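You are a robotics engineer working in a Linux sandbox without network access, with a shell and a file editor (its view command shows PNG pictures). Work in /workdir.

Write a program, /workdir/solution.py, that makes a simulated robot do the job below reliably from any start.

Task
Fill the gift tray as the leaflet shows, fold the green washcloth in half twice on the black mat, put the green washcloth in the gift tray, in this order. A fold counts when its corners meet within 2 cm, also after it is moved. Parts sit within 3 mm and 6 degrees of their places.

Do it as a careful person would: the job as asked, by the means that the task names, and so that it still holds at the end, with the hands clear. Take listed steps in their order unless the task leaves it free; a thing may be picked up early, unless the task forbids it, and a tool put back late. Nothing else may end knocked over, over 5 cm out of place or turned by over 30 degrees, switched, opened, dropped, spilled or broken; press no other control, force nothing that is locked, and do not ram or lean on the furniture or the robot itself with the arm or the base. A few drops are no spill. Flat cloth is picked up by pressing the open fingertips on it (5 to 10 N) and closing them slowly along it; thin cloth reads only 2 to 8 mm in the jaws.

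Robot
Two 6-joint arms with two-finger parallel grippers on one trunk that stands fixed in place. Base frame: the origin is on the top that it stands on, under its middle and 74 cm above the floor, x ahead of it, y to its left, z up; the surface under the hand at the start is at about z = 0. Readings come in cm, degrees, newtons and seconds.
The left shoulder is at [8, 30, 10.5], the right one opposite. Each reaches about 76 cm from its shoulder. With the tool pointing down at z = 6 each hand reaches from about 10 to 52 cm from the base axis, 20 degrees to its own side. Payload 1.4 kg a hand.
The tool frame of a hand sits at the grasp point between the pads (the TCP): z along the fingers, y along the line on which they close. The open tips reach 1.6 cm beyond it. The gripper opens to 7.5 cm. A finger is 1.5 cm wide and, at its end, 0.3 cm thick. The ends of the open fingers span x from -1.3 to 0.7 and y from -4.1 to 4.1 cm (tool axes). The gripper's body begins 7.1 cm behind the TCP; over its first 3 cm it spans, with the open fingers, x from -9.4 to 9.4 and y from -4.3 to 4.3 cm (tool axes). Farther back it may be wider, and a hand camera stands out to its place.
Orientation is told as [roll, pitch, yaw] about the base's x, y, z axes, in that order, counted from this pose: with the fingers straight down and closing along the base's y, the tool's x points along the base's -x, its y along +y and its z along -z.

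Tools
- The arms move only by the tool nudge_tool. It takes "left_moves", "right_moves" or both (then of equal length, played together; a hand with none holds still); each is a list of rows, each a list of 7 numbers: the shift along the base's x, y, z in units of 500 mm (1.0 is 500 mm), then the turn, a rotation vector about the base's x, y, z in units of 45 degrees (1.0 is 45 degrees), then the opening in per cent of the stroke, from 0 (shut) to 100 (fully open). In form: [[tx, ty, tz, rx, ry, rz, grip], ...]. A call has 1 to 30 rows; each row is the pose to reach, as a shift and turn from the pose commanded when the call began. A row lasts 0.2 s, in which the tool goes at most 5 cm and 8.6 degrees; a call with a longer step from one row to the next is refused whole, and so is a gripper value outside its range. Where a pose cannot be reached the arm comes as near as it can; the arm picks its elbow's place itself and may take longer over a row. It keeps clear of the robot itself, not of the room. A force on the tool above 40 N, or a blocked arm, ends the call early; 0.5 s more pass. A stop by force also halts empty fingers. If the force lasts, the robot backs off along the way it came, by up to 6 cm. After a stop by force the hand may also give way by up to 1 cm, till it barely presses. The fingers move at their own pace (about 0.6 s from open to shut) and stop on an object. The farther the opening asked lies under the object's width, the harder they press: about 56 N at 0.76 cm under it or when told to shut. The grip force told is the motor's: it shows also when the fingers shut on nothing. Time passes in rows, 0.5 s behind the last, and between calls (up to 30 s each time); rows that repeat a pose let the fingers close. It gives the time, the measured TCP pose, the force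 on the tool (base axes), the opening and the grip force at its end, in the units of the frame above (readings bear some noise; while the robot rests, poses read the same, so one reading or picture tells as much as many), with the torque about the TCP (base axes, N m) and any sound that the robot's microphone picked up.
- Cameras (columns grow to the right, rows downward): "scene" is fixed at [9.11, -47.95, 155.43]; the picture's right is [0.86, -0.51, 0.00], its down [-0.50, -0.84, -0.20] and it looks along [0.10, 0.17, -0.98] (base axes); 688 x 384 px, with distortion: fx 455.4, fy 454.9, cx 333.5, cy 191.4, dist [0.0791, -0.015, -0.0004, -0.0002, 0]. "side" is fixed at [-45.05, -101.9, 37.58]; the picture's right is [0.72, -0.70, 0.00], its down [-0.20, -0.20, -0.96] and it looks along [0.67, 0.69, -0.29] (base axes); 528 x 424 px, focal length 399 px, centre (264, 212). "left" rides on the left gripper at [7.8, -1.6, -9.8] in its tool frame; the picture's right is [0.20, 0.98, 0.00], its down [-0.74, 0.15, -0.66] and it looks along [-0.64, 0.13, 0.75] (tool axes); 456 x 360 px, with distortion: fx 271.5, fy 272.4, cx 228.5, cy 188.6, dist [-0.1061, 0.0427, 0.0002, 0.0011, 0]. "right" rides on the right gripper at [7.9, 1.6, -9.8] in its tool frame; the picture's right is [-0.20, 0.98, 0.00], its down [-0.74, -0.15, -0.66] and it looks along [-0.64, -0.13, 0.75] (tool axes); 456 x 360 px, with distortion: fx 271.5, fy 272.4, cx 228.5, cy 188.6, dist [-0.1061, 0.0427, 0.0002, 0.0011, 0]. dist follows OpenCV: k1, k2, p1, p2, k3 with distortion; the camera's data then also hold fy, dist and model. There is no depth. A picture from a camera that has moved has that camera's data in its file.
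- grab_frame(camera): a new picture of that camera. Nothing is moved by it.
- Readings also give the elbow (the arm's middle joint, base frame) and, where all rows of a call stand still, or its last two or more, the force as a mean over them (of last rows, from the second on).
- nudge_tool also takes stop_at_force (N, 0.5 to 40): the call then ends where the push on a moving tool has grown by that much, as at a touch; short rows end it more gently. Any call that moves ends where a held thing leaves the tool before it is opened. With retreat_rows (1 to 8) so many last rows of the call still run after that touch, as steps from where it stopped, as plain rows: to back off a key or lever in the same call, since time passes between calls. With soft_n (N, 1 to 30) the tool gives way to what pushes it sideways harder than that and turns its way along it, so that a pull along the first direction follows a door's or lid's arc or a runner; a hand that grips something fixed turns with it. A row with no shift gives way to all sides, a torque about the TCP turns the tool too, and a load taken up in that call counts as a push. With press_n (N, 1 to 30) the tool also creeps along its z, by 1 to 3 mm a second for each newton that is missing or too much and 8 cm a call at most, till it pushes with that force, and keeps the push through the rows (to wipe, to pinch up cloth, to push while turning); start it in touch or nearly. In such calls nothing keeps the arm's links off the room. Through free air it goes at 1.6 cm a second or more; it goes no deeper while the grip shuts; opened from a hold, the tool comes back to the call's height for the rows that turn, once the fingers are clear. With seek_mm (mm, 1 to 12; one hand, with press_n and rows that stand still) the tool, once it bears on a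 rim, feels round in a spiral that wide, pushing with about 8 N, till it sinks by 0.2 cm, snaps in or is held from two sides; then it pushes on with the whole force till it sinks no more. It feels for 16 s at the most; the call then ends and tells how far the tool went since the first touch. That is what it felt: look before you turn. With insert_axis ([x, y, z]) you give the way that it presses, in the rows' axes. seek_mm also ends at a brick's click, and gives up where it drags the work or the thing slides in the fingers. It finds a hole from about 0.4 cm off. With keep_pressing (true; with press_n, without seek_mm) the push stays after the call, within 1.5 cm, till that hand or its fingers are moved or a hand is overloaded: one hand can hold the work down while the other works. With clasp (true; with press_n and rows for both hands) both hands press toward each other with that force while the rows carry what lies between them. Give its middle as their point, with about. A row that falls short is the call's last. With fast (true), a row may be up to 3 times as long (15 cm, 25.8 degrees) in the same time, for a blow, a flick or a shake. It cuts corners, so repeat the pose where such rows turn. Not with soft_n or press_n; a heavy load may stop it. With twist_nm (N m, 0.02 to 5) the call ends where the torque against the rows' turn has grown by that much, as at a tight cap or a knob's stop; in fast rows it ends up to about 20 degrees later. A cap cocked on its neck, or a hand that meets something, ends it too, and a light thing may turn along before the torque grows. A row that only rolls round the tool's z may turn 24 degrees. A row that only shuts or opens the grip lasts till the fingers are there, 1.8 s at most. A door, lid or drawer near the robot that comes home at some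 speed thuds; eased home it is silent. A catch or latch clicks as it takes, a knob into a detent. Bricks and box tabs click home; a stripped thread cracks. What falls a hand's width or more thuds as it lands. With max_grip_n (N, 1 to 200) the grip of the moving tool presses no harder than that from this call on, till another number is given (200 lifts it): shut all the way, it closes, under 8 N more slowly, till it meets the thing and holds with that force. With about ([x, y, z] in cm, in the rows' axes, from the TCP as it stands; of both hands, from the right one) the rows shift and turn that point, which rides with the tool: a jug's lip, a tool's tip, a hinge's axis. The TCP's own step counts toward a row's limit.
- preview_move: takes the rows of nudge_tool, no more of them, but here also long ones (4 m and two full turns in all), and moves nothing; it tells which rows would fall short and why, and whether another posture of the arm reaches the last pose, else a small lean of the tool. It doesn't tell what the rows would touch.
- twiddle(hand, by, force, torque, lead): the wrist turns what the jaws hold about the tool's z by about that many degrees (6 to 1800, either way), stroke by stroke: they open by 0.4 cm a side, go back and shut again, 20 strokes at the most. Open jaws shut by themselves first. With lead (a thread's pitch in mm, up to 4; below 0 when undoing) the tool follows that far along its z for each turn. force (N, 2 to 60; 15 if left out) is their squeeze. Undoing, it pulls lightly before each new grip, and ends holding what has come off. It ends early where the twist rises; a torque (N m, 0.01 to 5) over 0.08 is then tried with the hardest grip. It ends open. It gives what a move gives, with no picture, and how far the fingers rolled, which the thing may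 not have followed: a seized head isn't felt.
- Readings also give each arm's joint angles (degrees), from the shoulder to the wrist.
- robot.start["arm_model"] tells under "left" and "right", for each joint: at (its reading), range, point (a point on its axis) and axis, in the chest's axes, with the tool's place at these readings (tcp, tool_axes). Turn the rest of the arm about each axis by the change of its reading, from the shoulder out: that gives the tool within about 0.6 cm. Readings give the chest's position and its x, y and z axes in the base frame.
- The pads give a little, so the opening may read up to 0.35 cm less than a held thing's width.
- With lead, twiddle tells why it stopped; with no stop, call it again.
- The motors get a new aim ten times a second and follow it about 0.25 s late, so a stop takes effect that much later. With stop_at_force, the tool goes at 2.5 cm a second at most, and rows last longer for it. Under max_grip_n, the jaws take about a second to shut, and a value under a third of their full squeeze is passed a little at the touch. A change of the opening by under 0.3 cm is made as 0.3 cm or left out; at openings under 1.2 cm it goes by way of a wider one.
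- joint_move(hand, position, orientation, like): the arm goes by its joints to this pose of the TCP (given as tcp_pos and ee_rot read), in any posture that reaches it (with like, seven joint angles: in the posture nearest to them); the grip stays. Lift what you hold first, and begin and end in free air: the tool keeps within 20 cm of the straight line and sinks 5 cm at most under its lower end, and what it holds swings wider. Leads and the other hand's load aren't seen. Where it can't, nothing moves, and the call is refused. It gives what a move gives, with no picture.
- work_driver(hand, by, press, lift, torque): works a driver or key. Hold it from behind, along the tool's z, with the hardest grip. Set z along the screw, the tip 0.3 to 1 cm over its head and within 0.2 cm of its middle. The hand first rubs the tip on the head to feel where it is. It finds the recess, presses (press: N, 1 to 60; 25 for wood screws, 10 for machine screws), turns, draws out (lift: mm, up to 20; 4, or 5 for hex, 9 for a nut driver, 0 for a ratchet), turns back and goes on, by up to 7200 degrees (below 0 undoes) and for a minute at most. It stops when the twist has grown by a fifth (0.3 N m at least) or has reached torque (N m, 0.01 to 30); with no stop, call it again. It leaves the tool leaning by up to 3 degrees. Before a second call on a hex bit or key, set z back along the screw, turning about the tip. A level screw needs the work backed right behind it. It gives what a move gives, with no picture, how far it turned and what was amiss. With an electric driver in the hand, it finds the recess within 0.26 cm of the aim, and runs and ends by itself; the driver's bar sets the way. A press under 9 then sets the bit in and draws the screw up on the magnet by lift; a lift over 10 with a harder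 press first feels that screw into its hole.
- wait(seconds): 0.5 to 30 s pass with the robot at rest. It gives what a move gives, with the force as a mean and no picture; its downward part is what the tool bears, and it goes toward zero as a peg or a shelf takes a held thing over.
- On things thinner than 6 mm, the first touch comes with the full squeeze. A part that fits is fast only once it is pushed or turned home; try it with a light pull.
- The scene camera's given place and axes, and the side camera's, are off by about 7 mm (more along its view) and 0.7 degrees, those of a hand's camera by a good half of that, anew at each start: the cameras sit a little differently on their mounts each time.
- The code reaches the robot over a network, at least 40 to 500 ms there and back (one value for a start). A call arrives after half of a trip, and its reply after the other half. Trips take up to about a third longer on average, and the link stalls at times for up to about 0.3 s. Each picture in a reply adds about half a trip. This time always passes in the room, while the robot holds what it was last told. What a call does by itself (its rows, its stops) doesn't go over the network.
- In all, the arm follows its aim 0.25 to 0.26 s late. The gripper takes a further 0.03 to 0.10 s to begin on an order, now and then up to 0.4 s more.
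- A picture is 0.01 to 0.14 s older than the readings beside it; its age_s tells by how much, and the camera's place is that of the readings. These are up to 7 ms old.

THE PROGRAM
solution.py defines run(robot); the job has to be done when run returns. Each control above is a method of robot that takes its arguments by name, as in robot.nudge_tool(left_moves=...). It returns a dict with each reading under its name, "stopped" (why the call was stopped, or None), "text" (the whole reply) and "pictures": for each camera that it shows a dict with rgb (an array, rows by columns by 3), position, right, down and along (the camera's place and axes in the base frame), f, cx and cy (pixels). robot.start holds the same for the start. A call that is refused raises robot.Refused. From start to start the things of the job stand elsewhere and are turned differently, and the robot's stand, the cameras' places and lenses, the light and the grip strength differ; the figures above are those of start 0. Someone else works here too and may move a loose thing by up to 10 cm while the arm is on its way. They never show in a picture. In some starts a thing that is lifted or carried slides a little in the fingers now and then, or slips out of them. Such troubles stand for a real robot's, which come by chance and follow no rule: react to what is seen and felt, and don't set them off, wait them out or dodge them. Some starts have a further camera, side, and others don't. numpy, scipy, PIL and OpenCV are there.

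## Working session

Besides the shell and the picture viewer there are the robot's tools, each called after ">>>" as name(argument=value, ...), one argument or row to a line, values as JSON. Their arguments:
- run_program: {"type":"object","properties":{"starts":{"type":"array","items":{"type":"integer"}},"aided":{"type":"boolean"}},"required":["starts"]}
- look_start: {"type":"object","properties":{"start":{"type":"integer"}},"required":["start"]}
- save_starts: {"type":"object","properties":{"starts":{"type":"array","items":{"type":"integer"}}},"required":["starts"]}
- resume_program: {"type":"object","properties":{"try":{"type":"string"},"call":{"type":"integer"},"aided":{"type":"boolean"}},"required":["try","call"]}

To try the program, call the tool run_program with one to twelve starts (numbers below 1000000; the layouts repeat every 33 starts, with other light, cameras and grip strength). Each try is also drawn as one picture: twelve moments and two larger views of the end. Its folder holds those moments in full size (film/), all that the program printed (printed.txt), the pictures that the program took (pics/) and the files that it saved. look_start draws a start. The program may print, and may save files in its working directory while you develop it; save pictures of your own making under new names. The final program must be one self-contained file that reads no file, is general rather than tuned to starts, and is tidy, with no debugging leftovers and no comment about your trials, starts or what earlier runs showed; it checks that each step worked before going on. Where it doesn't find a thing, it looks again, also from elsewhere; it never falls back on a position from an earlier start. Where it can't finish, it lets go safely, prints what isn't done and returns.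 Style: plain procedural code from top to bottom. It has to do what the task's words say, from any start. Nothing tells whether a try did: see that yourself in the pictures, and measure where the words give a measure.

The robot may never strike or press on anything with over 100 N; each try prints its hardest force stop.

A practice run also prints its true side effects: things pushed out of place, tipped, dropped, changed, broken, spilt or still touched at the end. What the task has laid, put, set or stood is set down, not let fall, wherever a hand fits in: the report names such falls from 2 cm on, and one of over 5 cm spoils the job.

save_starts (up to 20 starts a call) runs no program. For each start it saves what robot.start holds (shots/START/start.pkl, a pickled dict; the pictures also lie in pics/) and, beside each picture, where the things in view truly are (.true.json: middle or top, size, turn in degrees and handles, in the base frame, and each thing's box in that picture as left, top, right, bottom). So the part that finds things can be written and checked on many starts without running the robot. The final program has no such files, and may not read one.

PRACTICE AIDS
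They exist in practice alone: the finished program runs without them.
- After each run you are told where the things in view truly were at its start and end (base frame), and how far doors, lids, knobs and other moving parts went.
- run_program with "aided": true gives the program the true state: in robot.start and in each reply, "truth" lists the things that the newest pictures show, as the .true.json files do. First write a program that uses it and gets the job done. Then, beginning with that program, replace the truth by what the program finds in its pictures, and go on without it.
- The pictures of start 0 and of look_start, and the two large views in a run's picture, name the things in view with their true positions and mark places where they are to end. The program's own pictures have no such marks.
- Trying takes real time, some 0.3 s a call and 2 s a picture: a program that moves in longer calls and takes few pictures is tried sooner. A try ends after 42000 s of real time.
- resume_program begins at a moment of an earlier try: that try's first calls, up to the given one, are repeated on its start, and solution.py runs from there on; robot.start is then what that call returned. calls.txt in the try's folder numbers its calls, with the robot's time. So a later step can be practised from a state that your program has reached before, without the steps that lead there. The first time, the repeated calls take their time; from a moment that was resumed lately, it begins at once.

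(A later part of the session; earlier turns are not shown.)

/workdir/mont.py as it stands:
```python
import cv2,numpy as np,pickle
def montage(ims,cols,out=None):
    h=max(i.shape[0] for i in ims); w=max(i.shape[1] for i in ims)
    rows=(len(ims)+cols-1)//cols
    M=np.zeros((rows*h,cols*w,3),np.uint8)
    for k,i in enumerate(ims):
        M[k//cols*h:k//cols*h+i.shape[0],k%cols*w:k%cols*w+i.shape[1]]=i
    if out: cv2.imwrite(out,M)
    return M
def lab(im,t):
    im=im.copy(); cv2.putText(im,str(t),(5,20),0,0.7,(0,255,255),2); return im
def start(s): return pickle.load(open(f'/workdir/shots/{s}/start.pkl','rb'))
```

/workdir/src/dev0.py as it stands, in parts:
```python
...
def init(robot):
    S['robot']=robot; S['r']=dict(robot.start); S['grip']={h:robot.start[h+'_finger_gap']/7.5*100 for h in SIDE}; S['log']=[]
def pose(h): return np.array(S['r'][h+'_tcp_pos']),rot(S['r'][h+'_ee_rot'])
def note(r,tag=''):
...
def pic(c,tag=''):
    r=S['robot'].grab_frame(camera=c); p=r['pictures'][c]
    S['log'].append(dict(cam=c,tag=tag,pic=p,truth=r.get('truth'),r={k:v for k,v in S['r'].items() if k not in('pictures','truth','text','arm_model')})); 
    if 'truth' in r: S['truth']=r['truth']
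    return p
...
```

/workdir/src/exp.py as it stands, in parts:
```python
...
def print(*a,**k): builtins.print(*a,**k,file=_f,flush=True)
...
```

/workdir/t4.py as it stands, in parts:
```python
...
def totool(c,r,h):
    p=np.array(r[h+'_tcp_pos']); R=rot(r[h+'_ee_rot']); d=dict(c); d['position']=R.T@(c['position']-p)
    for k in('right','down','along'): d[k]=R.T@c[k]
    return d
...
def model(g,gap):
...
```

View /workdir/v/a.png

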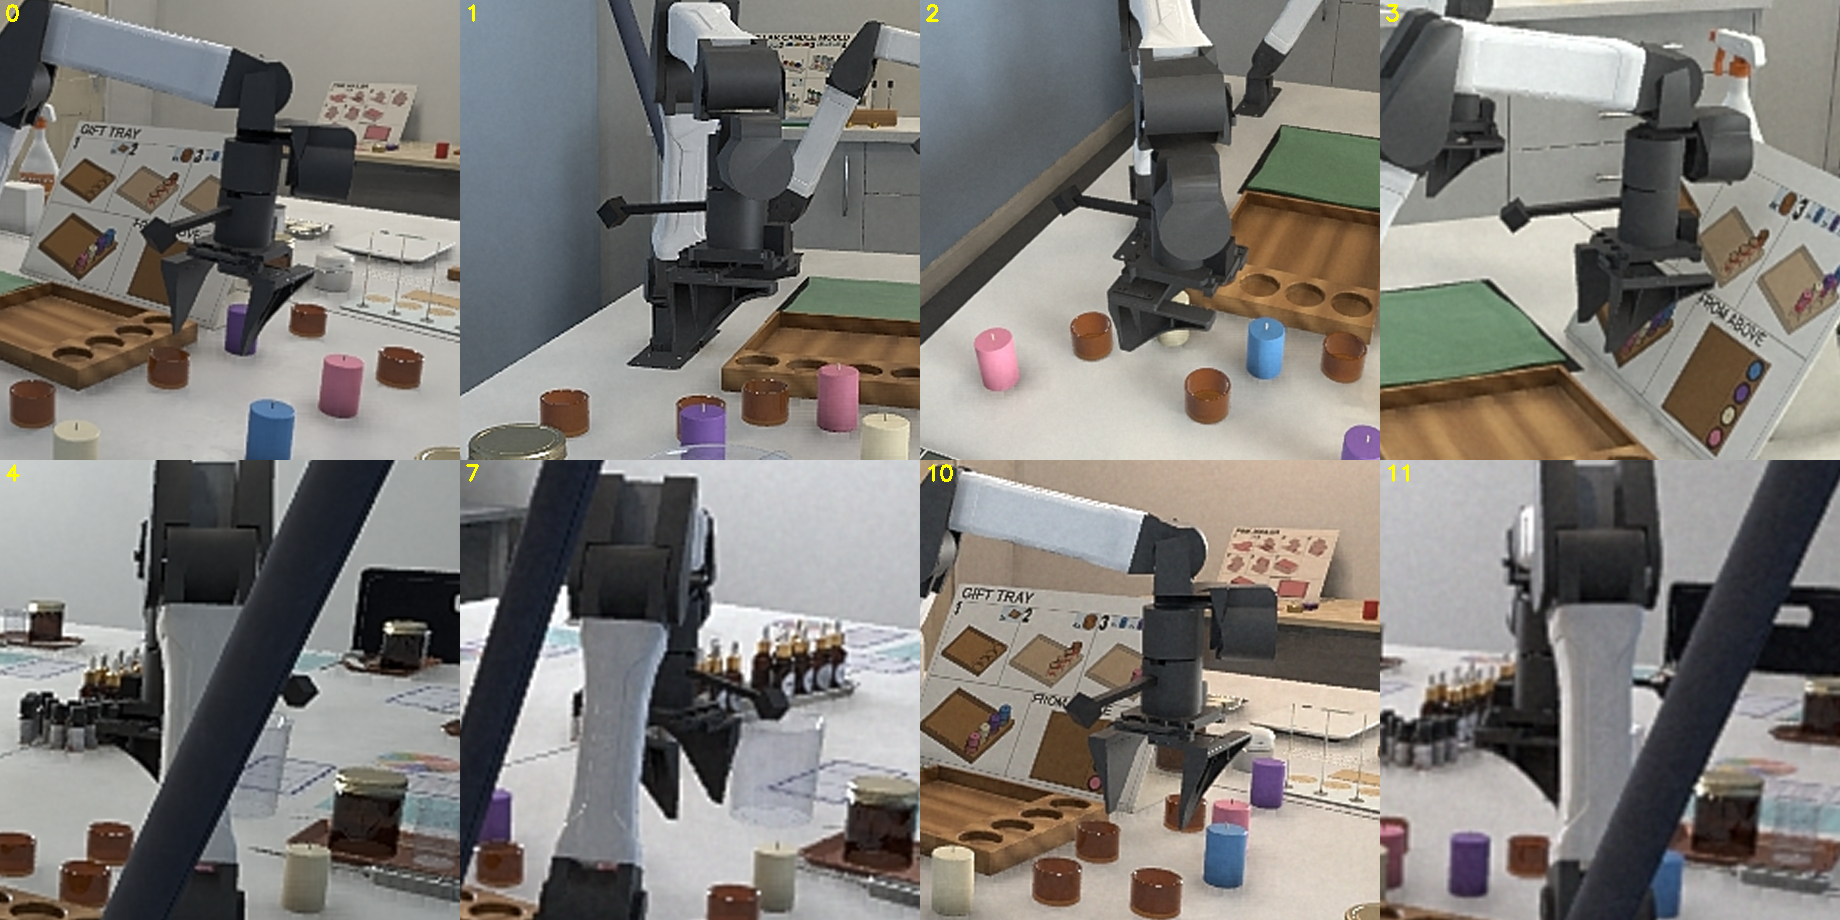

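```bash
mkdir -p /workdir/src/old && cd /workdir && cp src/dev0.py src/exp.py src/old/ && cat > src/a_core.py <<'EOF'
"""Fill the gift tray, fold the washcloth twice and lay it in the tray.

Lengths are in cm. A pose is a 4 x 4 matrix in the base frame. The arms' readings are
a few degrees off, so every hand picture of the tray or the mat refines a model of that
error, and all poses below are true poses unless they are called 'read'.
"""
from types import SimpleNamespace

import cv2
import numpy as np
from scipy.spatial.transform import Rotation

# The robot.
SIDE = {'left': 1, 'right': -1}
UP = np.array([0.0, 0.0, 1.0])
POINTING_DOWN = np.diag([-1.0, 1.0, -1.0])
SHOULDER_RADIUS, UPPER_ARM, FOREARM, WRIST_LINK = 2.0, 26.4, 25.23, 7.46
WRIST_CENTRE = np.array([-4.4, 0.0, -16.5])
JOINT_LOW = np.radians([-140, -80, 14, -84, -80, -113])
JOINT_HIGH = np.radians([140, 110, 152, 84, 80, 113])
ELBOW_OFFSET = np.radians(13.75)
OPEN = 7.5
TIP = 1.6

# The things of the job.
TRAY_SIZE = np.array([24.4, 28.4, 2.8])
TRAY_WALL = 0.6
STRIP_EDGE = -6.4
BAY_CENTRE = np.array([0.0, 3.6, 0.6])
RECESSES = np.array([[x, -10.3, 2.65] for x in (9.0, 3.0, -3.0, -9.0)])
RECESS_RADIUS = 2.59
MAT_SIZE = np.array([31.0, 32.0, 0.3])

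# What the pictures refine: name -> how far off it may be at first (cm and radians).
JOINT_DOUBT = list(np.radians([0.7, 1.0, 1.0, 3.0, 3.0, 3.0, 0.5, 0.5, 0.5]))
MOUNT_DOUBT = [0.4, 0.4, 0.4] + list(np.radians([0.6] * 3))
FIXED_DOUBT = [0.8, 0.8, 0.8] + list(np.radians([0.8] * 3))
PLACE_DOUBT = [2.5, 2.5, np.radians(4)]
DOUBT = {'left': JOINT_DOUBT, 'right': JOINT_DOUBT,
         'left camera': MOUNT_DOUBT, 'right camera': MOUNT_DOUBT,
         'scene camera': FIXED_DOUBT, 'side camera': FIXED_DOUBT,
         'tray': PLACE_DOUBT, 'mat': PLACE_DOUBT}
PLAY = [0.15, 0.15, 0.15] + list(np.radians([0.4] * 3))
SLOT = {name: np.arange(end - len(DOUBT[name]), end)
        for name, end in zip(DOUBT, np.cumsum([len(d) for d in DOUBT.values()]))}

state = SimpleNamespace()


class GiveUp(Exception):
    """A step cannot be finished."""


# ---------------------------------------------------------------- poses and kinematics

def unit(vectors):
    return vectors / np.maximum(np.linalg.norm(vectors, axis=-1, keepdims=True), 1e-9)


def make_pose(position, rotation):
    shape = np.broadcast_shapes(np.shape(position)[:-1], np.shape(rotation)[:-2])
    pose = np.zeros(shape + (4, 4))
    pose[..., :3, :3], pose[..., :3, 3], pose[..., 3, 3] = rotation, position, 1.0
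    return pose


def small_pose(six):
    return make_pose(six[:3], cv2.Rodrigues(np.array(six[3:], float))[0])


def flat_pose(place):
    return small_pose([place[0], place[1], 0.0, 0.0, 0.0, place[2]])


def tool_pose(position, yaw=0.0, lean=0.0):
    """The hand faces along yaw, camera behind; lean tips the fingers forward (degrees)."""
    angles = np.stack(np.broadcast_arrays(yaw, np.negative(lean)), -1)
    turn = Rotation.from_euler('ZY', angles, degrees=True).as_matrix()
    return make_pose(position, turn @ POINTING_DOWN)


def shifted(pose, shift):
    return make_pose(pose[..., :3, 3] + shift, pose[..., :3, :3])


def apply(pose, points):
    return np.asarray(points) @ np.swapaxes(pose[..., :3, :3], -1, -2) + (
        pose[:3, 3] if pose.ndim == 2 else pose[..., None, :3, 3])


def turn_between(first, second):
    """Rotation vector in degrees that takes the first pose to the second."""
    turn = second[..., :3, :3] @ np.swapaxes(first[..., :3, :3], -1, -2)
    return Rotation.from_matrix(turn).as_rotvec(degrees=True)


def arm_plane(swing):
    """The outward and the sideways direction of an arm that is swung by this angle."""
    zero = np.zeros_like(swing)
    return (np.stack([np.cos(swing), np.sin(swing), zero], -1),
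            np.stack([-np.sin(swing), np.cos(swing), zero], -1))


def tilted(outward, angle):
    return outward * np.sin(angle)[..., None] + UP * np.cos(angle)[..., None]


def joints_of(hand, pose):
    """Swing, shoulder, elbow, wrist pitch, wrist yaw and roll; the elbow is 0 out of reach."""
    tool_x, tool_z = pose[..., :3, 0], pose[..., :3, 2]
    wrist = pose[..., :3, 3] + pose[..., :3, :3] @ WRIST_CENTRE - state.base[hand]
    swing = np.arctan2(wrist[..., 1], wrist[..., 0])
    outward, sideways = arm_plane(swing)
    pitch = np.arctan2((tool_z * outward).sum(-1), tool_z[..., 2]) % (2 * np.pi)
    out = (wrist * outward).sum(-1) - SHOULDER_RADIUS - WRIST_LINK * np.sin(pitch)
    high = wrist[..., 2] - WRIST_LINK * np.cos(pitch)
    cosine = (out ** 2 + high ** 2 - UPPER_ARM ** 2 - FOREARM ** 2) / (2 * UPPER_ARM * FOREARM)
    elbow = np.arccos(np.clip(cosine, -1, 1))
    shoulder = np.arctan2(out, high) - np.arctan2(FOREARM * np.sin(elbow),
                                                  UPPER_ARM + FOREARM * np.cos(elbow))
    unrolled = tilted(outward, pitch + np.pi / 2)
    roll = np.arctan2((tool_x * np.cross(tool_z, unrolled)).sum(-1), (tool_x * unrolled).sum(-1))
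    return np.stack([swing, shoulder, elbow, pitch - shoulder - elbow - ELBOW_OFFSET,
                     np.arcsin(np.clip((tool_z * sideways).sum(-1), -1, 1)), roll], -1)


def arm_points(hand, joints):
    """Shoulder, elbow, wrist pitch axis and wrist centre."""
    outward = arm_plane(joints[..., 0])[0]
    forearm = joints[..., 1] + joints[..., 2]
    shoulder = state.base[hand] + SHOULDER_RADIUS * outward
    elbow = shoulder + UPPER_ARM * tilted(outward, joints[..., 1])
    wrist = elbow + FOREARM * tilted(outward, forearm)
    return shoulder, elbow, wrist, wrist + WRIST_LINK * tilted(
        outward, forearm + joints[..., 3] + ELBOW_OFFSET)


def pose_from(hand, joints):
    outward, sideways = arm_plane(joints[..., 0])
    pitch = joints[..., 1:4].sum(-1) + ELBOW_OFFSET
    yaw, roll = joints[..., 4:5], joints[..., 5:6]
    tool_z = tilted(outward, pitch) * np.cos(yaw) + sideways * np.sin(yaw)
    unrolled = tilted(outward, pitch + np.pi / 2)
    tool_x = unrolled * np.cos(roll) + np.cross(tool_z, unrolled) * np.sin(roll)
    rotation = np.stack([tool_x, np.cross(tool_z, tool_x), tool_z], -1)
    return make_pose(arm_points(hand, joints)[3] - rotation @ WRIST_CENTRE, rotation)


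def joint_error(joints, model):
    """True minus read angles: an offset for each joint, and sag under the arm's weight."""
    upper, fore = np.sin(joints[..., 1]), np.sin(joints[..., 1] + joints[..., 2])
    error = np.zeros_like(joints) + model[:6]
    error[..., 1] += model[6] * (1.5 * upper + fore)
    error[..., 2] += model[7] * fore
    error[..., 3] += model[8] * np.sin(joints[..., 1:4].sum(-1) + ELBOW_OFFSET)
    return error


def true_from_read(hand, read, model=None):
    joints = joints_of(hand, read)
    return pose_from(hand, joints + joint_error(joints, known(hand) if model is None else model))


def read_joints(hand, pose):
    joints = joints_of(hand, pose)
    return joints - joint_error(joints, known(hand))


def reachable(hand, pose):
    joints = read_joints(hand, pose)
    return ((joints > JOINT_LOW) & (joints < JOINT_HIGH)).all(-1)


def known(name):
    return state.estimate[SLOT[name]]


def read_pose(hand):
    angles = state.reading[hand + '_ee_rot']
    turn = Rotation.from_euler('xyz', angles, degrees=True).as_matrix()
    return make_pose(state.reading[hand + '_tcp_pos'], turn @ POINTING_DOWN)


def hand_pose(hand):
    return true_from_read(hand, read_pose(hand))


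def finger_gap(hand):
    return state.reading[hand + '_finger_gap']


EOF
cat > src/b_fit.py <<'EOF'
# ---------------------------------------------------------------- pictures

def given_pose(picture):
    return make_pose(picture['position'],
                     np.column_stack([picture['right'], picture['down'], picture['along']]))


def make_view(camera, picture):
    """A picture with its lens, its best known pose, and which pixels the hand hides."""
    rgb = np.asarray(picture['rgb'], np.float32)[..., :3]
    lens = np.array([[picture['f'], 0, picture['cx']],
                     [0, picture.get('fy', picture['f']), picture['cy']], [0, 0, 1.0]])
    view = SimpleNamespace(camera=camera, rgb=rgb * white_balance(camera, rgb), lens=lens,
                           dist=np.array(picture.get('dist', np.zeros(5)), float),
                           given=given_pose(picture), hidden=np.zeros(rgb.shape[:2], np.uint8))
    if camera in SIDE:
        view.read = view.given @ np.linalg.inv(state.mount[camera])
        view.gap = finger_gap(camera)
        for hull in hand_hulls(view.gap):
            cover(view.hidden, view, apply(np.linalg.inv(camera_in_tool(camera)), hull), 5)
    view.pose = camera_pose(view, state.estimate, np.zeros(6))
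    return view


def look(camera):
    return make_view(camera, state.robot.grab_frame(camera=camera)['pictures'][camera])


def white_balance(camera, rgb):
    """Channel gains that make the table grey, from all of this camera's pictures so far."""
    pixels = cv2.blur(rgb, (5, 5))[::6, ::6].reshape(-1, 3)
    high, low = pixels.max(1), pixels.min(1)
    grey = pixels[(low > 0.72 * high) & (low > 90) & (high < 245)]
    state.greys[camera] = np.vstack([state.greys.get(camera, np.ones((1, 3))), grey])[-20000:]
    greys = state.greys[camera]
    return np.median(greys.mean(1, keepdims=True) / greys, 0).astype(np.float32)


def camera_in_tool(hand, estimate=None):
    estimate = state.estimate if estimate is None else estimate
    return state.mount[hand] @ small_pose(estimate[SLOT[hand + ' camera']])


def camera_pose(view, estimate, play):
    if view.camera not in SIDE:
        return view.given @ small_pose(estimate[SLOT[view.camera + ' camera']] + 0.1 * play)
    tool = true_from_read(view.camera, view.read, estimate[SLOT[view.camera]])
    return tool @ small_pose(play) @ camera_in_tool(view.camera, estimate)


def tool_in(view):
    """Where the hand truly was when its camera took this picture."""
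    return view.pose @ np.linalg.inv(camera_in_tool(view.camera))


def project(view, points):
    """Pixels of points given in the camera's frame; far off the picture if out of view."""
    flat = np.clip(points[..., :2] / np.maximum(points[..., 2:], 0.05), -30, 30)
    x, y = flat[..., 0], flat[..., 1]
    k1, k2, p1, p2, k3 = view.dist
    r2 = np.minimum(x * x + y * y, 2.0)
    gain = 1 + r2 * (k1 + r2 * (k2 + r2 * k3))
    bent = np.stack([x * gain + 2 * p1 * x * y + p2 * (r2 + 2 * x * x),
                     y * gain + 2 * p2 * x * y + p1 * (r2 + 2 * y * y)], -1)
    return bent * view.lens[[0, 1], [0, 1]] + view.lens[:2, 2]


def pixels_of(view, points):
    return project(view, (np.asarray(points) - view.pose[:3, 3]) @ view.pose[:3, :3])


def rays_of(view, pixels):
    flat = cv2.undistortPoints(np.array(pixels, float).reshape(-1, 1, 2), view.lens, view.dist)
    return unit(np.column_stack([flat[:, 0], np.ones(len(flat))]) @ view.pose[:3, :3].T)


def sample(image, pixels, outside=0.0):
    where = pixels.reshape(len(pixels), -1, 2).astype(np.float32)
    values = cv2.remap(image, where, None, cv2.INTER_LINEAR, borderValue=(outside,) * 4)
    return values.reshape(pixels.shape[:-1] + image.shape[2:])


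def in_sight(view, pixels):
    return sample(view.hidden.astype(np.float32), pixels, 1.0) < 0.01


def cover(mask, view, points, margin):
    """Marks the outline of a convex body, given in the camera's frame."""
    between = (points[:, None] + points) / 2
    outline = cv2.convexHull(project(view, between.reshape(-1, 3)).round().astype(np.int32))
    cv2.fillConvexPoly(mask, outline, 1)
    if margin:
        cv2.polylines(mask, [outline], True, 1, 2 * margin)


def hand_hulls(gap):
    """Convex pieces of the fingers and the palm, in the tool's frame."""
    tip = [[0.7, 0, 1.6], [-0.6, 0, 1.6], [0.7, 0.3, 1.6], [0.8, 0.7, -1.2], [0.8, 0, -2],
           [-3.3, 0, -2]]
    root = [[0.8, 0.7, -1.2], [0.8, 0, -1.2], [-3.3, 0, -2], [0.9, 2.2, -4.7], [0.9, 2.2, -7],
            [0.9, 0, -7], [-6, 0, -4.2], [-9.4, 0, -5], [-9.4, 2.2, -7]]
    palm = [[x, y, z] for x in (-9, 0.3) for y in (-5, 5) for z in (-6.3, -9)]
    return [(np.array(piece) + [0, gap / 2, 0]) * [1, side, 1]
            for piece in (tip, root) for side in (1, -1)] + [np.array(palm)]


# ---------------------------------------------------------------- fitting edges
# An outline is an array with a row for each edge point: its place, the edge's direction,
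# the direction across it, and the mix of red, green and blue that grows along the latter.

BRIGHTER = np.array([0.3, 0.5, 0.2])
LESS_BROWN = np.array([-0.5, 0.0, 1.0])


def straight_edge(first, last, across, tint, count):
    points = np.linspace(first, last, 2 * count + 1)[1::2]
    rest = np.array([unit(points[-1] - points[0]), across, tint])
    return np.concatenate([points[:, None], np.tile(rest, (count, 1, 1))], 1)


def round_edge(centre, radius, tint, count):
    outward, sideways = arm_plane(np.linspace(0, 2 * np.pi, count, endpoint=False))
    return np.stack([centre + radius * outward, sideways, outward, np.tile(tint, (count, 1))], 1)


def box_edge(size, eye, tint):
    """The outline of a flat box as seen from the eye."""
    edges = []
    for outward, sideways in zip(*arm_plane(np.arange(4) * np.pi / 2)):
        middle, half = outward * size / 2, sideways * size * 0.485
        if (eye - middle) @ outward < 0:
            middle = middle + UP * size[2]
        edges.append(straight_edge(middle - half, middle + half, outward, tint, 48))
    return np.concatenate(edges)


def placed(pose, outline):
    moved = outline.copy()
    moved[:, :3] = outline[:, :3] @ pose[:3, :3].T
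    moved[:, 0] += pose[:3, 3]
    return moved


def in_picture(view, outline):
    """Pixels of an outline given in the camera's frame, and the directions across it."""
    pixels = project(view, outline[:, 0])
    along = unit(project(view, outline[:, 0] + 0.01 * outline[:, 1]) - pixels)
    across = along[:, ::-1] * [-1, 1]
    outward = project(view, outline[:, 0] + 0.01 * outline[:, 2]) - pixels
    return pixels, across * np.sign((across * outward).sum(1))[:, None]


def find_edges(image, pixels, across, tint, reach):
    """How far across from each pixel the steepest rise lies, and how steep it is."""
    steps = np.arange(-reach - 1, reach + 1.01, 0.5)
    along = across[:, ::-1] * [-1, 1]
    line = pixels[:, None] + steps[:, None] * across[:, None]
    colours = sum(sample(image, line + side * along[:, None]) for side in (-1.5, 0, 1.5)) / 3
    profile = (colours * tint[:, None]).sum(-1)
    slope = profile[:, 2:] - profile[:, :-2]
    best = np.clip(slope.argmax(1), 1, slope.shape[1] - 2)
    before, peak, after = (slope[np.arange(len(best)), best + k] for k in (-1, 0, 1))
    fine = (before - after) / np.minimum(2 * (before - 2 * peak + after), -1e-9)
    return steps[best + 1] + 0.5 * np.clip(fine, -1, 1), peak


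def sweep_edges(view, pixels, across, tint, reach):
    """The shift and roll of the picture that best lays all points on edges, as their offsets."""
    soft = cv2.GaussianBlur(view.rgb, (0, 0), 1 + reach / 20)
    free = (1 - view.hidden)[..., None]
    slope_x, slope_y = np.gradient(soft, axis=1) * free, np.gradient(soft, axis=0) * free
    steps = np.linspace(-reach, reach, 25)
    shifts = np.stack(np.meshgrid(steps, steps), -1).reshape(-1, 1, 2)
    rolled = (pixels - pixels.mean(0))[:, ::-1] * [-1, 1]
    best_score, best = -np.inf, None
    for roll in np.radians(np.arange(-6, 6.1, 2)):
        moves = shifts + roll * rolled
        slope = (sample(slope_x, pixels + moves) * across[:, :1]
                 + sample(slope_y, pixels + moves) * across[:, 1:])
        score = np.clip((slope * tint).sum(-1), -2, 2).sum(1)
        if score.max() > best_score:
            best_score, best = score.max(), moves[score.argmax()]
    return (best * across).sum(1)


def fit_outline(view, outline_for, guess, doubt, reaches, sweep=0, image=None):
    """Finds the values that lay outline_for(values), in the camera's frame, on the edges.

    Returns the values, their covariance, and how many of the points in sight fit.
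    """
    image = cv2.GaussianBlur(view.rgb if image is None else image, (0, 0), 0.7)
    values, prior = guess.copy(), np.linalg.inv(doubt)
    for stage, reach in enumerate(([reaches[0]] if sweep else []) + list(reaches)):
        outline = outline_for(values)
        pixels, across = in_picture(view, outline)
        seen = in_sight(view, pixels)
        if seen.sum() < 8:
            return SimpleNamespace(values=guess, doubt=doubt, count=0, share=0.0)
        pixels, across, tint = pixels[seen], across[seen], outline[seen, 3]
        if sweep and stage == 0:
            offsets, trust = sweep_edges(view, pixels, across, tint, sweep), 1.0
        else:
            offsets, slope = find_edges(image, pixels, across, tint, reach)
            trust = np.clip((slope - 1) / 5, 0, 1) * in_sight(view, pixels + offsets[:, None] * across)
        effect = np.column_stack([
            ((project(view, outline_for(values + step)[seen, 0]) - pixels) * across).sum(1) / 1e-5
            for step in 1e-5 * np.eye(len(values))])
        change, width = np.zeros(len(values)), reach / 3
        for _ in range(5):
            weight = trust / (1 + ((offsets - effect @ change) / width) ** 2) / (2 * width) ** 2
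            normal = effect.T @ (effect * weight[:, None]) + prior
            change = np.linalg.solve(normal, effect.T @ (weight * offsets) - prior @ (values - guess))
        values = values + change
    fits = (abs(offsets - effect @ change) < 1.0) & (trust > 0.2)
    return SimpleNamespace(values=values, doubt=np.linalg.inv(normal), count=fits.sum(),
                           share=fits.mean())


# ---------------------------------------------------------------- calibration

def absorb(slots, fit):
    """Takes a fit of these slots of the estimate over, and what follows for the others."""
    count = len(slots)
    gain = state.doubt[:, slots] @ np.linalg.inv(state.doubt[np.ix_(slots, slots)])
    state.estimate = state.estimate + gain @ (fit.values[:count] - state.estimate[slots])
    doubt = state.doubt - gain @ (state.doubt[np.ix_(slots, slots)] - fit.doubt[:count, :count]) @ gain.T
    state.doubt = (doubt + doubt.T) / 2


def finger_outline(gap):
    """Those edges of the fingers that the hand's camera sees against the background."""
    pieces = [([0.67, 0.27, 1.4], [0.78, 0.68, -1.1], [0, 1, 0], 10),
              ([0.78, 0.68, -1.3], [0.84, 1.98, -4.4], [0, 1, 0], 12),
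              ([-0.75, 0, 1.39], [-3.1, 0, -1.81], [0, -1, 0], 12),
              ([0.45, 0, 1.6], [-0.35, 0, 1.63], [0, -1, 0], 4),
              ([0.67, 0.11, 1.6], [0.67, 0.16, 1.6], [0, 0, 1], 2)]
    pieces[0] = ([0.678, 0.299, 1.4], [0.775, 0.661, -1.1], [0, 1, 0], 10)
    pieces[1] = ([0.784, 0.768, -1.45], [0.836, 1.9, -4.3], [0, 1, 0], 12)
    edges = []
    for side in (1, -1):
        for first, last, across, count in pieces:
            first, last = ((np.array(end) + [0, gap / 2, 0]) * [1, side, 1] for end in (first, last))
            edges.append(straight_edge(first, last, np.array(across) * [1, side, 1], BRIGHTER, count))
    return np.concatenate(edges)


def register_fingers(view):
    """Finds from the open fingers' outline how the camera sits on the hand."""
    hand, outline = view.camera, finger_outline(view.gap)
    slots = SLOT[hand + ' camera']
    bare = SimpleNamespace(**{**vars(view), 'hidden': np.zeros_like(view.hidden)})
    fit = fit_outline(
        bare, lambda mount: placed(np.linalg.inv(state.mount[hand] @ small_pose(mount)), outline),
        state.estimate[slots], state.doubt[np.ix_(slots, slots)], (25, 16, 10, 6, 3, 2, 2),
        image=np.repeat(view.rgb.max(2, keepdims=True), 3, 2))
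    if fit.share > 0.7:
        absorb(slots, fit)
    return fit.share > 0.7


def tray_outline(eye):
    half = TRAY_SIZE[0] / 2 - TRAY_WALL
    edges = [box_edge(TRAY_SIZE, eye, LESS_BROWN)]
    if eye[1] < STRIP_EDGE:
        edges.append(straight_edge([-half, STRIP_EDGE, TRAY_SIZE[2]], [half, STRIP_EDGE, TRAY_SIZE[2]],
                                   [0, -1, 0], BRIGHTER, 40))
    for centre, glass in zip(RECESSES, state.seated):
        if glass is None:
            rim = round_edge(centre, RECESS_RADIUS, BRIGHTER, 40)
            to_eye = eye - rim[:, 0]
            edges.append(rim[(to_eye * rim[:, 2]).sum(1) < 0.9 * to_eye[:, 2]])
    return np.concatenate(edges)


def register(view, sweep=0):
    """Refines the view's pose and the whole estimate by the tray's and the mat's edges."""
    names = [view.camera + ' camera', 'tray', 'mat'] + [view.camera] * (view.camera in SIDE)
    slots = np.concatenate([SLOT[name] for name in names])
    eye = {name: apply(np.linalg.inv(flat_pose(known(name))), view.pose[:3, 3]) for name in ('tray', 'mat')}
    outlines = {'tray': tray_outline(eye['tray']), 'mat': box_edge(MAT_SIZE, eye['mat'], BRIGHTER)}

    def outline_for(values):
        estimate = state.estimate.copy()
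        estimate[slots] = values[:-6]
        into_camera = np.linalg.inv(camera_pose(view, estimate, values[-6:]))
        return np.concatenate([placed(into_camera @ flat_pose(estimate[SLOT[name]]), outline)
                               for name, outline in outlines.items()])

    doubt = np.diag(np.r_[np.zeros(len(slots)), np.square(PLAY)])
    doubt[:-6, :-6] = state.doubt[np.ix_(slots, slots)]
    fit = fit_outline(view, outline_for, np.r_[state.estimate[slots], np.zeros(6)], doubt,
                      (12, 9, 6, 4, 2.5, 2, 2), sweep)
    view.fit = fit
    if fit.count < 40 or fit.share < 0.45:
        return False
    absorb(slots, fit)
    view.pose = camera_pose(view, state.estimate, fit.values[-6:])
    return True


def start_up(robot):
    start = robot.start
    state.robot, state.reading = robot, start
    state.base = {hand: np.r_[start['arm_model'][hand]['point'][0][:2], 0.0] + start['chest position']
                  for hand in SIDE}
    state.mount = {hand: np.linalg.inv(read_pose(hand)) @ given_pose(start['pictures'][hand])
                   for hand in SIDE}
    state.opening = {hand: finger_gap(hand) for hand in SIDE}
    state.doubt = np.diag(np.square(np.concatenate(list(DOUBT.values()))))
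    state.estimate = np.zeros(len(state.doubt))
    state.greys = {}
    state.parts = []
    state.seated = [None] * len(RECESSES)


EOF
cat > off.py <<'EOF'
# offline helpers: loads the sources into one namespace
import glob,pickle,sys,time
from mont import montage,lab,start
for f in sorted(glob.glob('/workdir/src/[a-z]_*.py')): exec(compile(open(f).read(),f,'exec'))
np.set_printoptions(precision=2,suppress=True,linewidth=200)
def fake(st): start_up(SimpleNamespace(start=st))
def draw(view,outl=(),scale=1,hid=True):
    im=np.clip(view.rgb[...,::-1],0,255).astype(np.uint8).copy()
    if hid:
        c,_=cv2.findContours(view.hidden,cv2.RETR_LIST,cv2.CHAIN_APPROX_NONE); cv2.drawContours(im,c,-1,(255,0,255),1)
    im=cv2.resize(im,None,fx=scale,fy=scale,interpolation=cv2.INTER_CUBIC)
    for P in outl:
        for a in (pixels_of(view,P)+.5)*scale-.5:
            if abs(a).max()<5000: cv2.circle(im,(int(a[0]*16),int(a[1]*16)),14,(0,255,255),-1,cv2.LINE_AA,4)
    return im
def fixtures(view):
    T,M=flat_pose(known('tray')),flat_pose(known('mat'))
    return [placed(T,tray_outline(apply(np.linalg.inv(T),view.pose[:3,3])))[:,0],placed(M,box_edge(MAT_SIZE,apply(np.linalg.inv(M),view.pose[:3,3]),BRIGHTER))[:,0]]
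EOF
cat > t5.py <<'EOF'
from off import *
ims=[]
for s in range(3):
    st=start(s); fake(st)
    for h in SIDE:
        print(h,register_fingers(make_view(h,st['pictures'][h])),known(h+' camera')*[1,1,1,57,57,57])
        p=read_pose(h); print(abs(pose_from(h,joints_of(h,p))-p).max(),np.degrees(joints_of(h,p)),st[h+'_joint angles'])
    state.estimate[SLOT['tray']]=[28.8+1,-32-1.5,0.01]; state.estimate[SLOT['mat']]=[29.8+1,1.5-1.5,0.01]
    for i,e in enumerate(pickle.load(open(f'runs/004_start{s}/log.pkl','rb'))):
        if e['cam']!='right': continue
        state.reading=e['r']; v=make_view('right',e['pic']); t=time.time(); p0=tool_in(v)
        ok=register(v,sweep=45 if i==0 else 0); p1=tool_in(v)
        print(i,ok,v.fit.count,'%.2f %.2fs'%(v.fit.share,time.time()-t),p1[:3,3]-p0[:3,3],turn_between(p0,p1),np.degrees(known('right')),known('tray'),known('mat'))
        if s==1: ims.append(lab(draw(v,fixtures(v)),i))
montage(ims[:16],4,'v/a.png')
EOF
python3 t5.py
```

```text
left True [ 0.7  -0.36  0.8   0.17  0.43  0.18]
7.105427357601002e-15 [-0.42 25.65 63.3  78.5  -0.31 -0.42] [0.4, 25.7, 0.0, 76.8, 78.7, 89.7, 0.4]
right True [-0.16 -0.32 -0.19  0.35 -0.02 -0.06]
7.105427357601002e-15 [-62.22  21.14  67.66  76.61  -0.56 -62.02] [-62.2, 21.2, 0.0, 81.3, 76.7, 90.6, -62.0]
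0 True 267 0.87 0.38s [-0.51  0.58 -0.  ] [2.15 1.39 1.38] [ 0.04  0.25  0.04  1.9   1.09 -1.33  0.05  0.01  0.  ] [ 28.5  -32.36  -0.04] [30.32  0.93 -0.01]
1 True 310 0.86 0.17s [-0.22  0.13 -0.05] [0.39 0.47 1.53] [ 0.    0.31  0.13  2.32  1.06 -2.82 -0.11  0.02  0.12] [ 28.13 -32.29  -0.01] [30.07  1.77 -0.03]
2 True 314 0.99 0.14s [-0.19 -0.18 -0.09] [-0.3  -0.18 -0.16] [-0.14 -0.06  0.39  2.25  0.93 -2.96 -0.09  0.09  0.06] [ 28.01 -32.23  -0.01] [29.47  1.47 -0.01]
3 True 215 0.91 0.14s [ 0.13 -0.04  0.02] [-0.05 -0.02  0.02] [-0.14 -0.06  0.36  2.28  0.9  -2.94 -0.11  0.08  0.12] [ 27.96 -32.23  -0.01] [29.42  1.48 -0.01]
4 True 163 0.89 0.14s [ 0.16 -0.14 -0.  ] [-0.04 -0.03  0.34] [-0.17 -0.    0.32  2.3   0.88 -3.3  -0.13  0.06  0.2 ] [ 27.87 -32.21  -0.01] [29.13  1.5  -0.  ]
5 True 219 0.80 0.14s [ 0.12  0.11 -0.07] [0.11 0.03 0.31] [-0.2  -0.01  0.35  2.3   0.9  -3.45 -0.13  0.07  0.21] [ 27.82 -32.23  -0.01] [29.03  1.48 -0.  ]
6 True 269 0.91 0.14s [ 0.07  0.06 -0.09] [ 0.05 -0.5   0.04] [-0.17 -0.02  0.38  2.23  1.03 -3.6  -0.15  0.07  0.26] [ 27.84 -32.21  -0.  ] [29.05  1.55 -0.  ]
7 True 311 0.82 0.14s [0.05 0.03 0.05] [ 0.06 -0.32 -0.01] [-0.13  0.02  0.35  2.21  1.1  -3.68 -0.18  0.06  0.27] [ 27.87 -32.18  -0.  ] [28.99  1.6  -0.  ]
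9 True 231 0.98 0.14s [-0.05 -0.1  -0.04] [-0.07  0.11  0.43] [-0.13  0.05  0.33  2.23  1.08 -3.83 -0.18  0.05  0.28] [ 27.86 -32.18  -0.  ] [28.94  1.6  -0.  ]
11 True 230 0.99 0.13s [-0.15  0.03 -0.04] [0.08 0.24 0.44] [-0.13  0.1   0.3   2.3   1.08 -4.02 -0.18  0.05  0.26] [ 27.86 -32.18   0.  ] [28.9  1.6 -0. ]
13 True 264 0.97 0.14s [-0.02 -0.23  0.07] [-0.46 -0.46 -0.11] [-0.29 -0.24  0.48  2.34  0.95 -4.05 -0.08  0.08  0.3 ] [ 27.72 -32.22  -0.  ] [28.78  1.48  0.  ]
14 True 226 1.00 0.14s [-0.24 -0.15  0.14] [-0.21 -0.11 -0.37] [-0.33 -0.54  0.53  2.41  0.92 -4.02  0.07  0.15  0.43] [ 27.66 -32.19  -0.  ] [28.77  1.49 -0.  ]
15 True 140 0.97 0.13s [ 0.17 -0.09  0.14] [-0.31 -0.31  0.29] [-0.43 -0.51  0.54  2.42  0.86 -4.29  0.02  0.13  0.49] [ 27.6  -32.25   0.  ] [28.6  1.4  0. ]
16 True 255 0.95 0.14s [ 0.17  0.01 -0.08] [ 0.1  -0.21  0.18] [-0.43 -0.5   0.54  2.39  0.87 -4.29  0.04  0.13  0.59] [ 27.6  -32.26   0.  ] [28.61  1.4   0.  ]
17 True 285 0.89 0.14s [ 0.02  0.06 -0.01] [-0.04  0.06  0.18] [-0.43 -0.52  0.54  2.39  0.86 -4.3   0.04  0.14  0.6 ] [ 27.59 -32.26   0.  ] [28.59  1.39  0.  ]
18 True 166 0.78 0.14s [ 0.01  0.05 -0.02] [ 0.06  0.2  -0.03] [-0.43 -0.56  0.56  2.41  0.84 -4.25  0.07  0.15  0.59] [ 27.58 -32.26  -0.  ] [28.6   1.39  0.  ]
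20 True 284 0.92 0.15s [ 0.01 -0.02 -0.01] [ 0.05  0.01 -0.07] [-0.43 -0.56  0.56  2.41  0.85 -4.25  0.07  0.15  0.59] [ 27.58 -32.26  -0.  ] [28.59  1.4   0.  ]
21 False 0 0.00 0.00s [0. 0. 0.] [0. 0. 0.] [-0.43 -0.56  0.56  2.41  0.85 -4.25  0.07  0.15  0.59] [ 27.58 -32.26  -0.  ] [28.59  1.4   0.  ]
23 False 9 1.00 0.13s [0. 0. 0.] [0. 0. 0.] [-0.43 -0.56  0.56  2.41  0.85 -4.25  0.07  0.15  0.59] [ 27.58 -32.26  -0.  ] [28.59  1.4   0.  ]
26 False 0 0.00 0.00s [0. 0. 0.] [0. 0. 0.] [-0.43 -0.56  0.56  2.41  0.85 -4.25  0.07  0.15  0.59] [ 27.58 -32.26  -0.  ] [28.59  1.4   0.  ]
28 True 172 0.88 0.14s [ 0.   -0.04 -0.03] [ 0.09 -0.01  0.15] [-0.42 -0.54  0.54  2.41  0.85 -4.26  0.09  0.14  0.6 ] [ 27.59 -32.26   0.  ] [28.59  1.4   0.  ]
left True [ 0.08 -0.05  0.31  0.15  0.02  0.46]
8.881784197001252e-15 [-0.38 25.76 62.92 79.06 -0.31 -0.38] [0.4, 25.7, 0.0, 76.5, 79.2, 89.7, 0.4]
right True [-0.16  0.27  1.13 -0.06  0.04 -0.13]
1.0658141036401503e-14 [-62.18  21.24  67.45  76.9   -0.47 -61.88] [-62.2, 21.3, 0.0, 81.0, 77.1, 90.5, -61.9]
0 True 257 0.97 0.37s [ 0.37 -0.5   0.22] [-1.53 -1.04  0.16] [-0.02 -0.22 -0.33 -1.   -0.77 -0.19 -0.05 -0.08  0.  ] [ 29.45 -32.14  -0.  ] [30.8   0.    0.01]
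1 True 286 0.97 0.19s [-0.05  0.07  0.02] [ 0.35  0.03 -0.38] [-0.07 -0.09 -0.42 -0.89 -0.7   0.28 -0.06 -0.11  0.05] [ 29.62 -32.21  -0.01] [30.63  1.27  0.02]
2 True 267 1.00 0.18s [-0.13 -0.09 -0.02] [-0.35 -0.17  0.21] [-0.07 -0.32 -0.3  -0.93 -0.78 -0.11 -0.02 -0.07  0.03] [ 29.52 -32.12  -0.  ] [30.54  1.51  0.01]
3 True 205 0.92 0.18s [0.05 0.04 0.04] [-0.12  0.13 -0.26] [-0.04 -0.33 -0.32 -0.89 -0.88  0.22 -0.01 -0.07  0.03] [ 29.53 -32.18  -0.01] [30.72  1.45  0.  ]
4 True 151 0.88 0.18s [ 0.04 -0.03 -0.02] [0.02 0.11 0.09] [-0.05 -0.33 -0.34 -0.86 -0.88  0.13  0.02 -0.08  0.04] [ 29.5  -32.17  -0.01] [30.65  1.46  0.  ]
5 True 245 0.90 0.18s [ 0.1   0.09 -0.01] [0.11 0.01 0.32] [-0.06 -0.32 -0.34 -0.85 -0.85 -0.02  0.02 -0.08  0.05] [ 29.47 -32.19  -0.01] [30.55  1.44  0.  ]
6 True 280 0.95 0.16s [ 0.06  0.03 -0.04] [ 0.19 -0.34  0.08] [-0.06 -0.33 -0.33 -0.87 -0.74 -0.16  0.02 -0.09  0.08] [ 29.46 -32.16  -0.01] [30.59  1.53 -0.  ]
7 True 277 0.88 0.19s [0.09 0.02 0.02] [-0.21 -0.39 -0.14] [-0.07 -0.26 -0.36 -0.97 -0.7  -0.18 -0.02 -0.1   0.11] [ 29.52 -32.2   -0.01] [30.7   1.6  -0.01]
9 True 204 1.00 0.14s [ 0.    0.02 -0.01] [-0.04  0.06  0.26] [-0.06 -0.27 -0.36 -0.96 -0.72 -0.17 -0.02 -0.1   0.11] [ 29.52 -32.2   -0.01] [30.72  1.6  -0.01]
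11 True 231 0.97 0.09s [-0.08  0.11 -0.02] [-0.06  0.08  0.3 ] [-0.06 -0.29 -0.34 -0.95 -0.75 -0.22 -0.02 -0.09  0.09] [ 29.51 -32.22  -0.01] [30.71  1.58 -0.01]
13 True 219 0.97 0.09s [ 0.   -0.1   0.06] [-0.42 -0.42 -0.03] [-0.07 -0.46 -0.25 -0.96 -0.86 -0.22  0.03 -0.08  0.12] [ 29.45 -32.23  -0.01] [30.54  1.43 -0.  ]
14 True 176 1.00 0.11s [-0.12 -0.05  0.1 ] [-0.26 -0.06 -0.16] [-0.07 -0.59 -0.26 -0.92 -0.88 -0.27  0.12 -0.03  0.18] [ 29.42 -32.22  -0.01] [30.53  1.44 -0.  ]
15 True 128 1.00 0.17s [ 0.1  -0.07  0.15] [-0.34 -0.02  0.27] [-0.11 -0.61 -0.25 -0.89 -0.9  -0.49  0.1  -0.04  0.2 ] [ 29.36 -32.24  -0.  ] [30.36  1.41  0.  ]
16 True 232 0.97 0.18s [ 0.25  0.02 -0.02] [-0.05 -0.49  0.3 ] [-0.1  -0.59 -0.24 -0.92 -0.91 -0.45  0.07 -0.04  0.38] [ 29.35 -32.24  -0.  ] [30.39  1.4  -0.  ]
17 True 257 0.98 0.18s [ 0.02  0.04 -0.01] [0.09 0.04 0.16] [-0.1  -0.6  -0.24 -0.91 -0.91 -0.46  0.08 -0.03  0.38] [ 29.34 -32.24  -0.  ] [30.38  1.4  -0.  ]
18 True 136 0.83 0.18s [ 0.04  0.12 -0.08] [-0.1   0.09 -0.  ] [-0.1  -0.68 -0.19 -0.92 -0.93 -0.41  0.1  -0.02  0.38] [ 29.32 -32.25  -0.  ] [30.4   1.39 -0.  ]
20 True 253 0.97 0.18s [-0.02 -0.06  0.  ] [-0.01  0.03 -0.09] [-0.1  -0.66 -0.2  -0.92 -0.93 -0.4   0.1  -0.02  0.38] [ 29.33 -32.25  -0.  ] [30.4   1.39 -0.  ]
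21 False 0 0.00 0.00s [0. 0. 0.] [0. 0. 0.] [-0.1  -0.66 -0.2  -0.92 -0.93 -0.4   0.1  -0.02  0.38] [ 29.33 -32.25  -0.  ] [30.4   1.39 -0.  ]
23 False 0 0.00 0.00s [0. 0. 0.] [0. 0. 0.] [-0.1  -0.66 -0.2  -0.92 -0.93 -0.4   0.1  -0.02  0.38] [ 29.33 -32.25  -0.  ] [30.4   1.39 -0.  ]
26 False 0 0.00 0.00s [0. 0. 0.] [0. 0. 0.] [-0.1  -0.66 -0.2  -0.92 -0.93 -0.4   0.1  -0.02  0.38] [ 29.33 -32.25  -0.  ] [30.4   1.39 -0.  ]
28 True 127 0.89 0.17s [ 0.01 -0.11 -0.07] [ 0.09 -0.11  0.1 ] [-0.1  -0.59 -0.26 -0.92 -0.89 -0.47  0.12 -0.04  0.39] [ 29.36 -32.24  -0.  ] [30.4  1.4 -0. ]
left True [-0.29 -0.14  0.25  0.12 -0.19  0.19]
2.1316282072803006e-14 [-0.42 25.86 63.14 78.54 -0.31 -0.42] [0.4, 25.9, 0.0, 76.7, 78.7, 89.7, 0.4]
right True [-0.01 -0.06 -0.39 -0.09  0.4   0.59]
7.105427357601002e-15 [-62.22  21.25  67.4   76.76  -0.56 -61.92] [-62.2, 21.3, 0.0, 81.0, 76.9, 90.6, -61.9]
0 True 256 0.91 0.40s [ 0.32 -0.5   0.12] [-1.41 -0.78  0.5 ] [-0.   -0.12 -0.2  -1.   -0.79 -0.51 -0.02 -0.05 -0.  ] [ 29.46 -32.33  -0.01] [30.8   0.    0.01]
1 True 291 0.92 0.19s [-0.09  0.09 -0.12] [ 0.38  0.04 -0.59] [-0.01 -0.05 -0.09 -1.01 -0.76  0.   -0.12 -0.03  0.05] [ 29.56 -32.33  -0.02] [30.94  1.2   0.  ]
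2 True 288 0.97 0.19s [-0.14 -0.16  0.03] [-0.44 -0.22  0.08] [-0.05 -0.28 -0.02 -1.   -0.85 -0.45 -0.06  0.02 -0.01] [ 29.43 -32.21  -0.01] [30.6   1.42 -0.  ]
3 True 202 0.85 0.18s [0.01 0.05 0.06] [-0.09  0.1  -0.28] [-0.03 -0.33 -0.03 -0.94 -0.92 -0.2  -0.07  0.02 -0.02] [ 29.42 -32.23  -0.01] [30.72  1.39 -0.01]
4 True 161 0.88 0.15s [ 0.07 -0.04  0.02] [-0.   -0.04 -0.02] [-0.04 -0.32 -0.04 -0.93 -0.92 -0.27 -0.09  0.01  0.  ] [ 29.38 -32.23  -0.01] [30.63  1.4  -0.  ]
5 True 229 0.83 0.19s [ 0.08  0.09 -0.05] [ 0.14 -0.11  0.3 ] [-0.06 -0.31 -0.02 -0.95 -0.87 -0.42 -0.1   0.02  0.01] [ 29.36 -32.24  -0.01] [30.55  1.39 -0.  ]
6 True 295 0.95 0.16s [ 0.01  0.05 -0.11] [-0.22 -0.63 -0.08] [-0.06 -0.45  0.07 -1.11 -0.75 -0.48 -0.09  0.03  0.06] [ 29.4  -32.23  -0.01] [30.57  1.39 -0.  ]
7 True 310 0.91 0.10s [-0.04 -0.04  0.06] [-0.35 -0.34 -0.27] [-0.05 -0.55  0.13 -1.19 -0.74 -0.39 -0.1   0.04  0.07] [ 29.41 -32.21  -0.01] [30.62  1.43 -0.  ]
9 True 191 0.88 0.18s [ 0.07 -0.02 -0.03] [-0.23  0.15  0.19] [-0.04 -0.53  0.13 -1.17 -0.83 -0.32 -0.09  0.04  0.09] [ 29.4  -32.23  -0.01] [30.65  1.41 -0.01]
11 True 222 0.93 0.19s [ 0.01 -0.11 -0.05] [-0.3   0.04  0.05] [-0.04 -0.51  0.13 -1.19 -0.95 -0.21 -0.08  0.03  0.11] [ 29.4  -32.26  -0.01] [30.67  1.39 -0.01]
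13 True 225 0.86 0.19s [ 0.03 -0.11  0.1 ] [-0.75 -0.39  0.04] [-0.04 -0.6   0.17 -1.14 -1.09 -0.28 -0.03  0.03  0.14] [ 29.32 -32.28  -0.01] [30.54  1.34 -0.  ]
14 True 193 0.98 0.18s [-0.1  -0.09  0.12] [-0.42 -0.16 -0.13] [-0.05 -0.75  0.15 -1.09 -1.12 -0.4   0.06  0.09  0.14] [ 29.27 -32.26  -0.01] [30.46  1.35 -0.  ]
15 True 140 1.00 0.18s [ 0.17 -0.09  0.03] [-0.8  -0.26  0.32] [-0.11 -0.73  0.14 -1.08 -1.19 -0.68  0.06  0.07  0.19] [ 29.21 -32.31  -0.  ] [30.27  1.28 -0.  ]
16 True 243 0.93 0.19s [ 0.13 -0.06  0.02] [ 0.07 -0.17  0.03] [-0.1  -0.72  0.14 -1.09 -1.19 -0.68  0.06  0.07  0.28] [ 29.2 -32.3  -0. ] [30.26  1.29 -0.  ]
17 True 258 0.91 0.19s [ 0.01  0.02 -0.02] [0.28 0.06 0.2 ] [-0.11 -0.71  0.13 -1.08 -1.18 -0.7   0.06  0.08  0.27] [ 29.2 -32.3  -0. ] [30.24  1.29 -0.  ]
18 True 149 0.80 0.19s [-0.02  0.07  0.01] [ 0.1  -0.03  0.02] [-0.11 -0.73  0.14 -1.06 -1.18 -0.7   0.07  0.08  0.27] [ 29.19 -32.3   -0.  ] [30.23  1.29 -0.  ]
20 True 256 0.92 0.19s [ 0.06 -0.06  0.01] [ 0.14 -0.01  0.11] [-0.11 -0.72  0.13 -1.06 -1.17 -0.7   0.07  0.08  0.27] [ 29.19 -32.29  -0.  ] [30.23  1.3  -0.  ]
21 False 0 0.00 0.00s [0. 0. 0.] [0. 0. 0.] [-0.11 -0.72  0.13 -1.06 -1.17 -0.7   0.07  0.08  0.27] [ 29.19 -32.29  -0.  ] [30.23  1.3  -0.  ]
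23 False 0 0.00 0.00s [0. 0. 0.] [0. 0. 0.] [-0.11 -0.72  0.13 -1.06 -1.17 -0.7   0.07  0.08  0.27] [ 29.19 -32.29  -0.  ] [30.23  1.3  -0.  ]
26 False 0 0.00 0.00s [0. 0. 0.] [0. 0. 0.] [-0.11 -0.72  0.13 -1.06 -1.17 -0.7   0.07  0.08  0.27] [ 29.19 -32.29  -0.  ] [30.23  1.3  -0.  ]
28 True 156 0.91 0.18s [-0.03 -0.09 -0.32] [ 0.6  -0.16 -0.09] [-0.12 -0.65  0.03 -1.   -1.13 -0.85  0.24  0.03  0.32] [ 29.21 -32.3   -0.  ] [30.16  1.3   0.  ]
```

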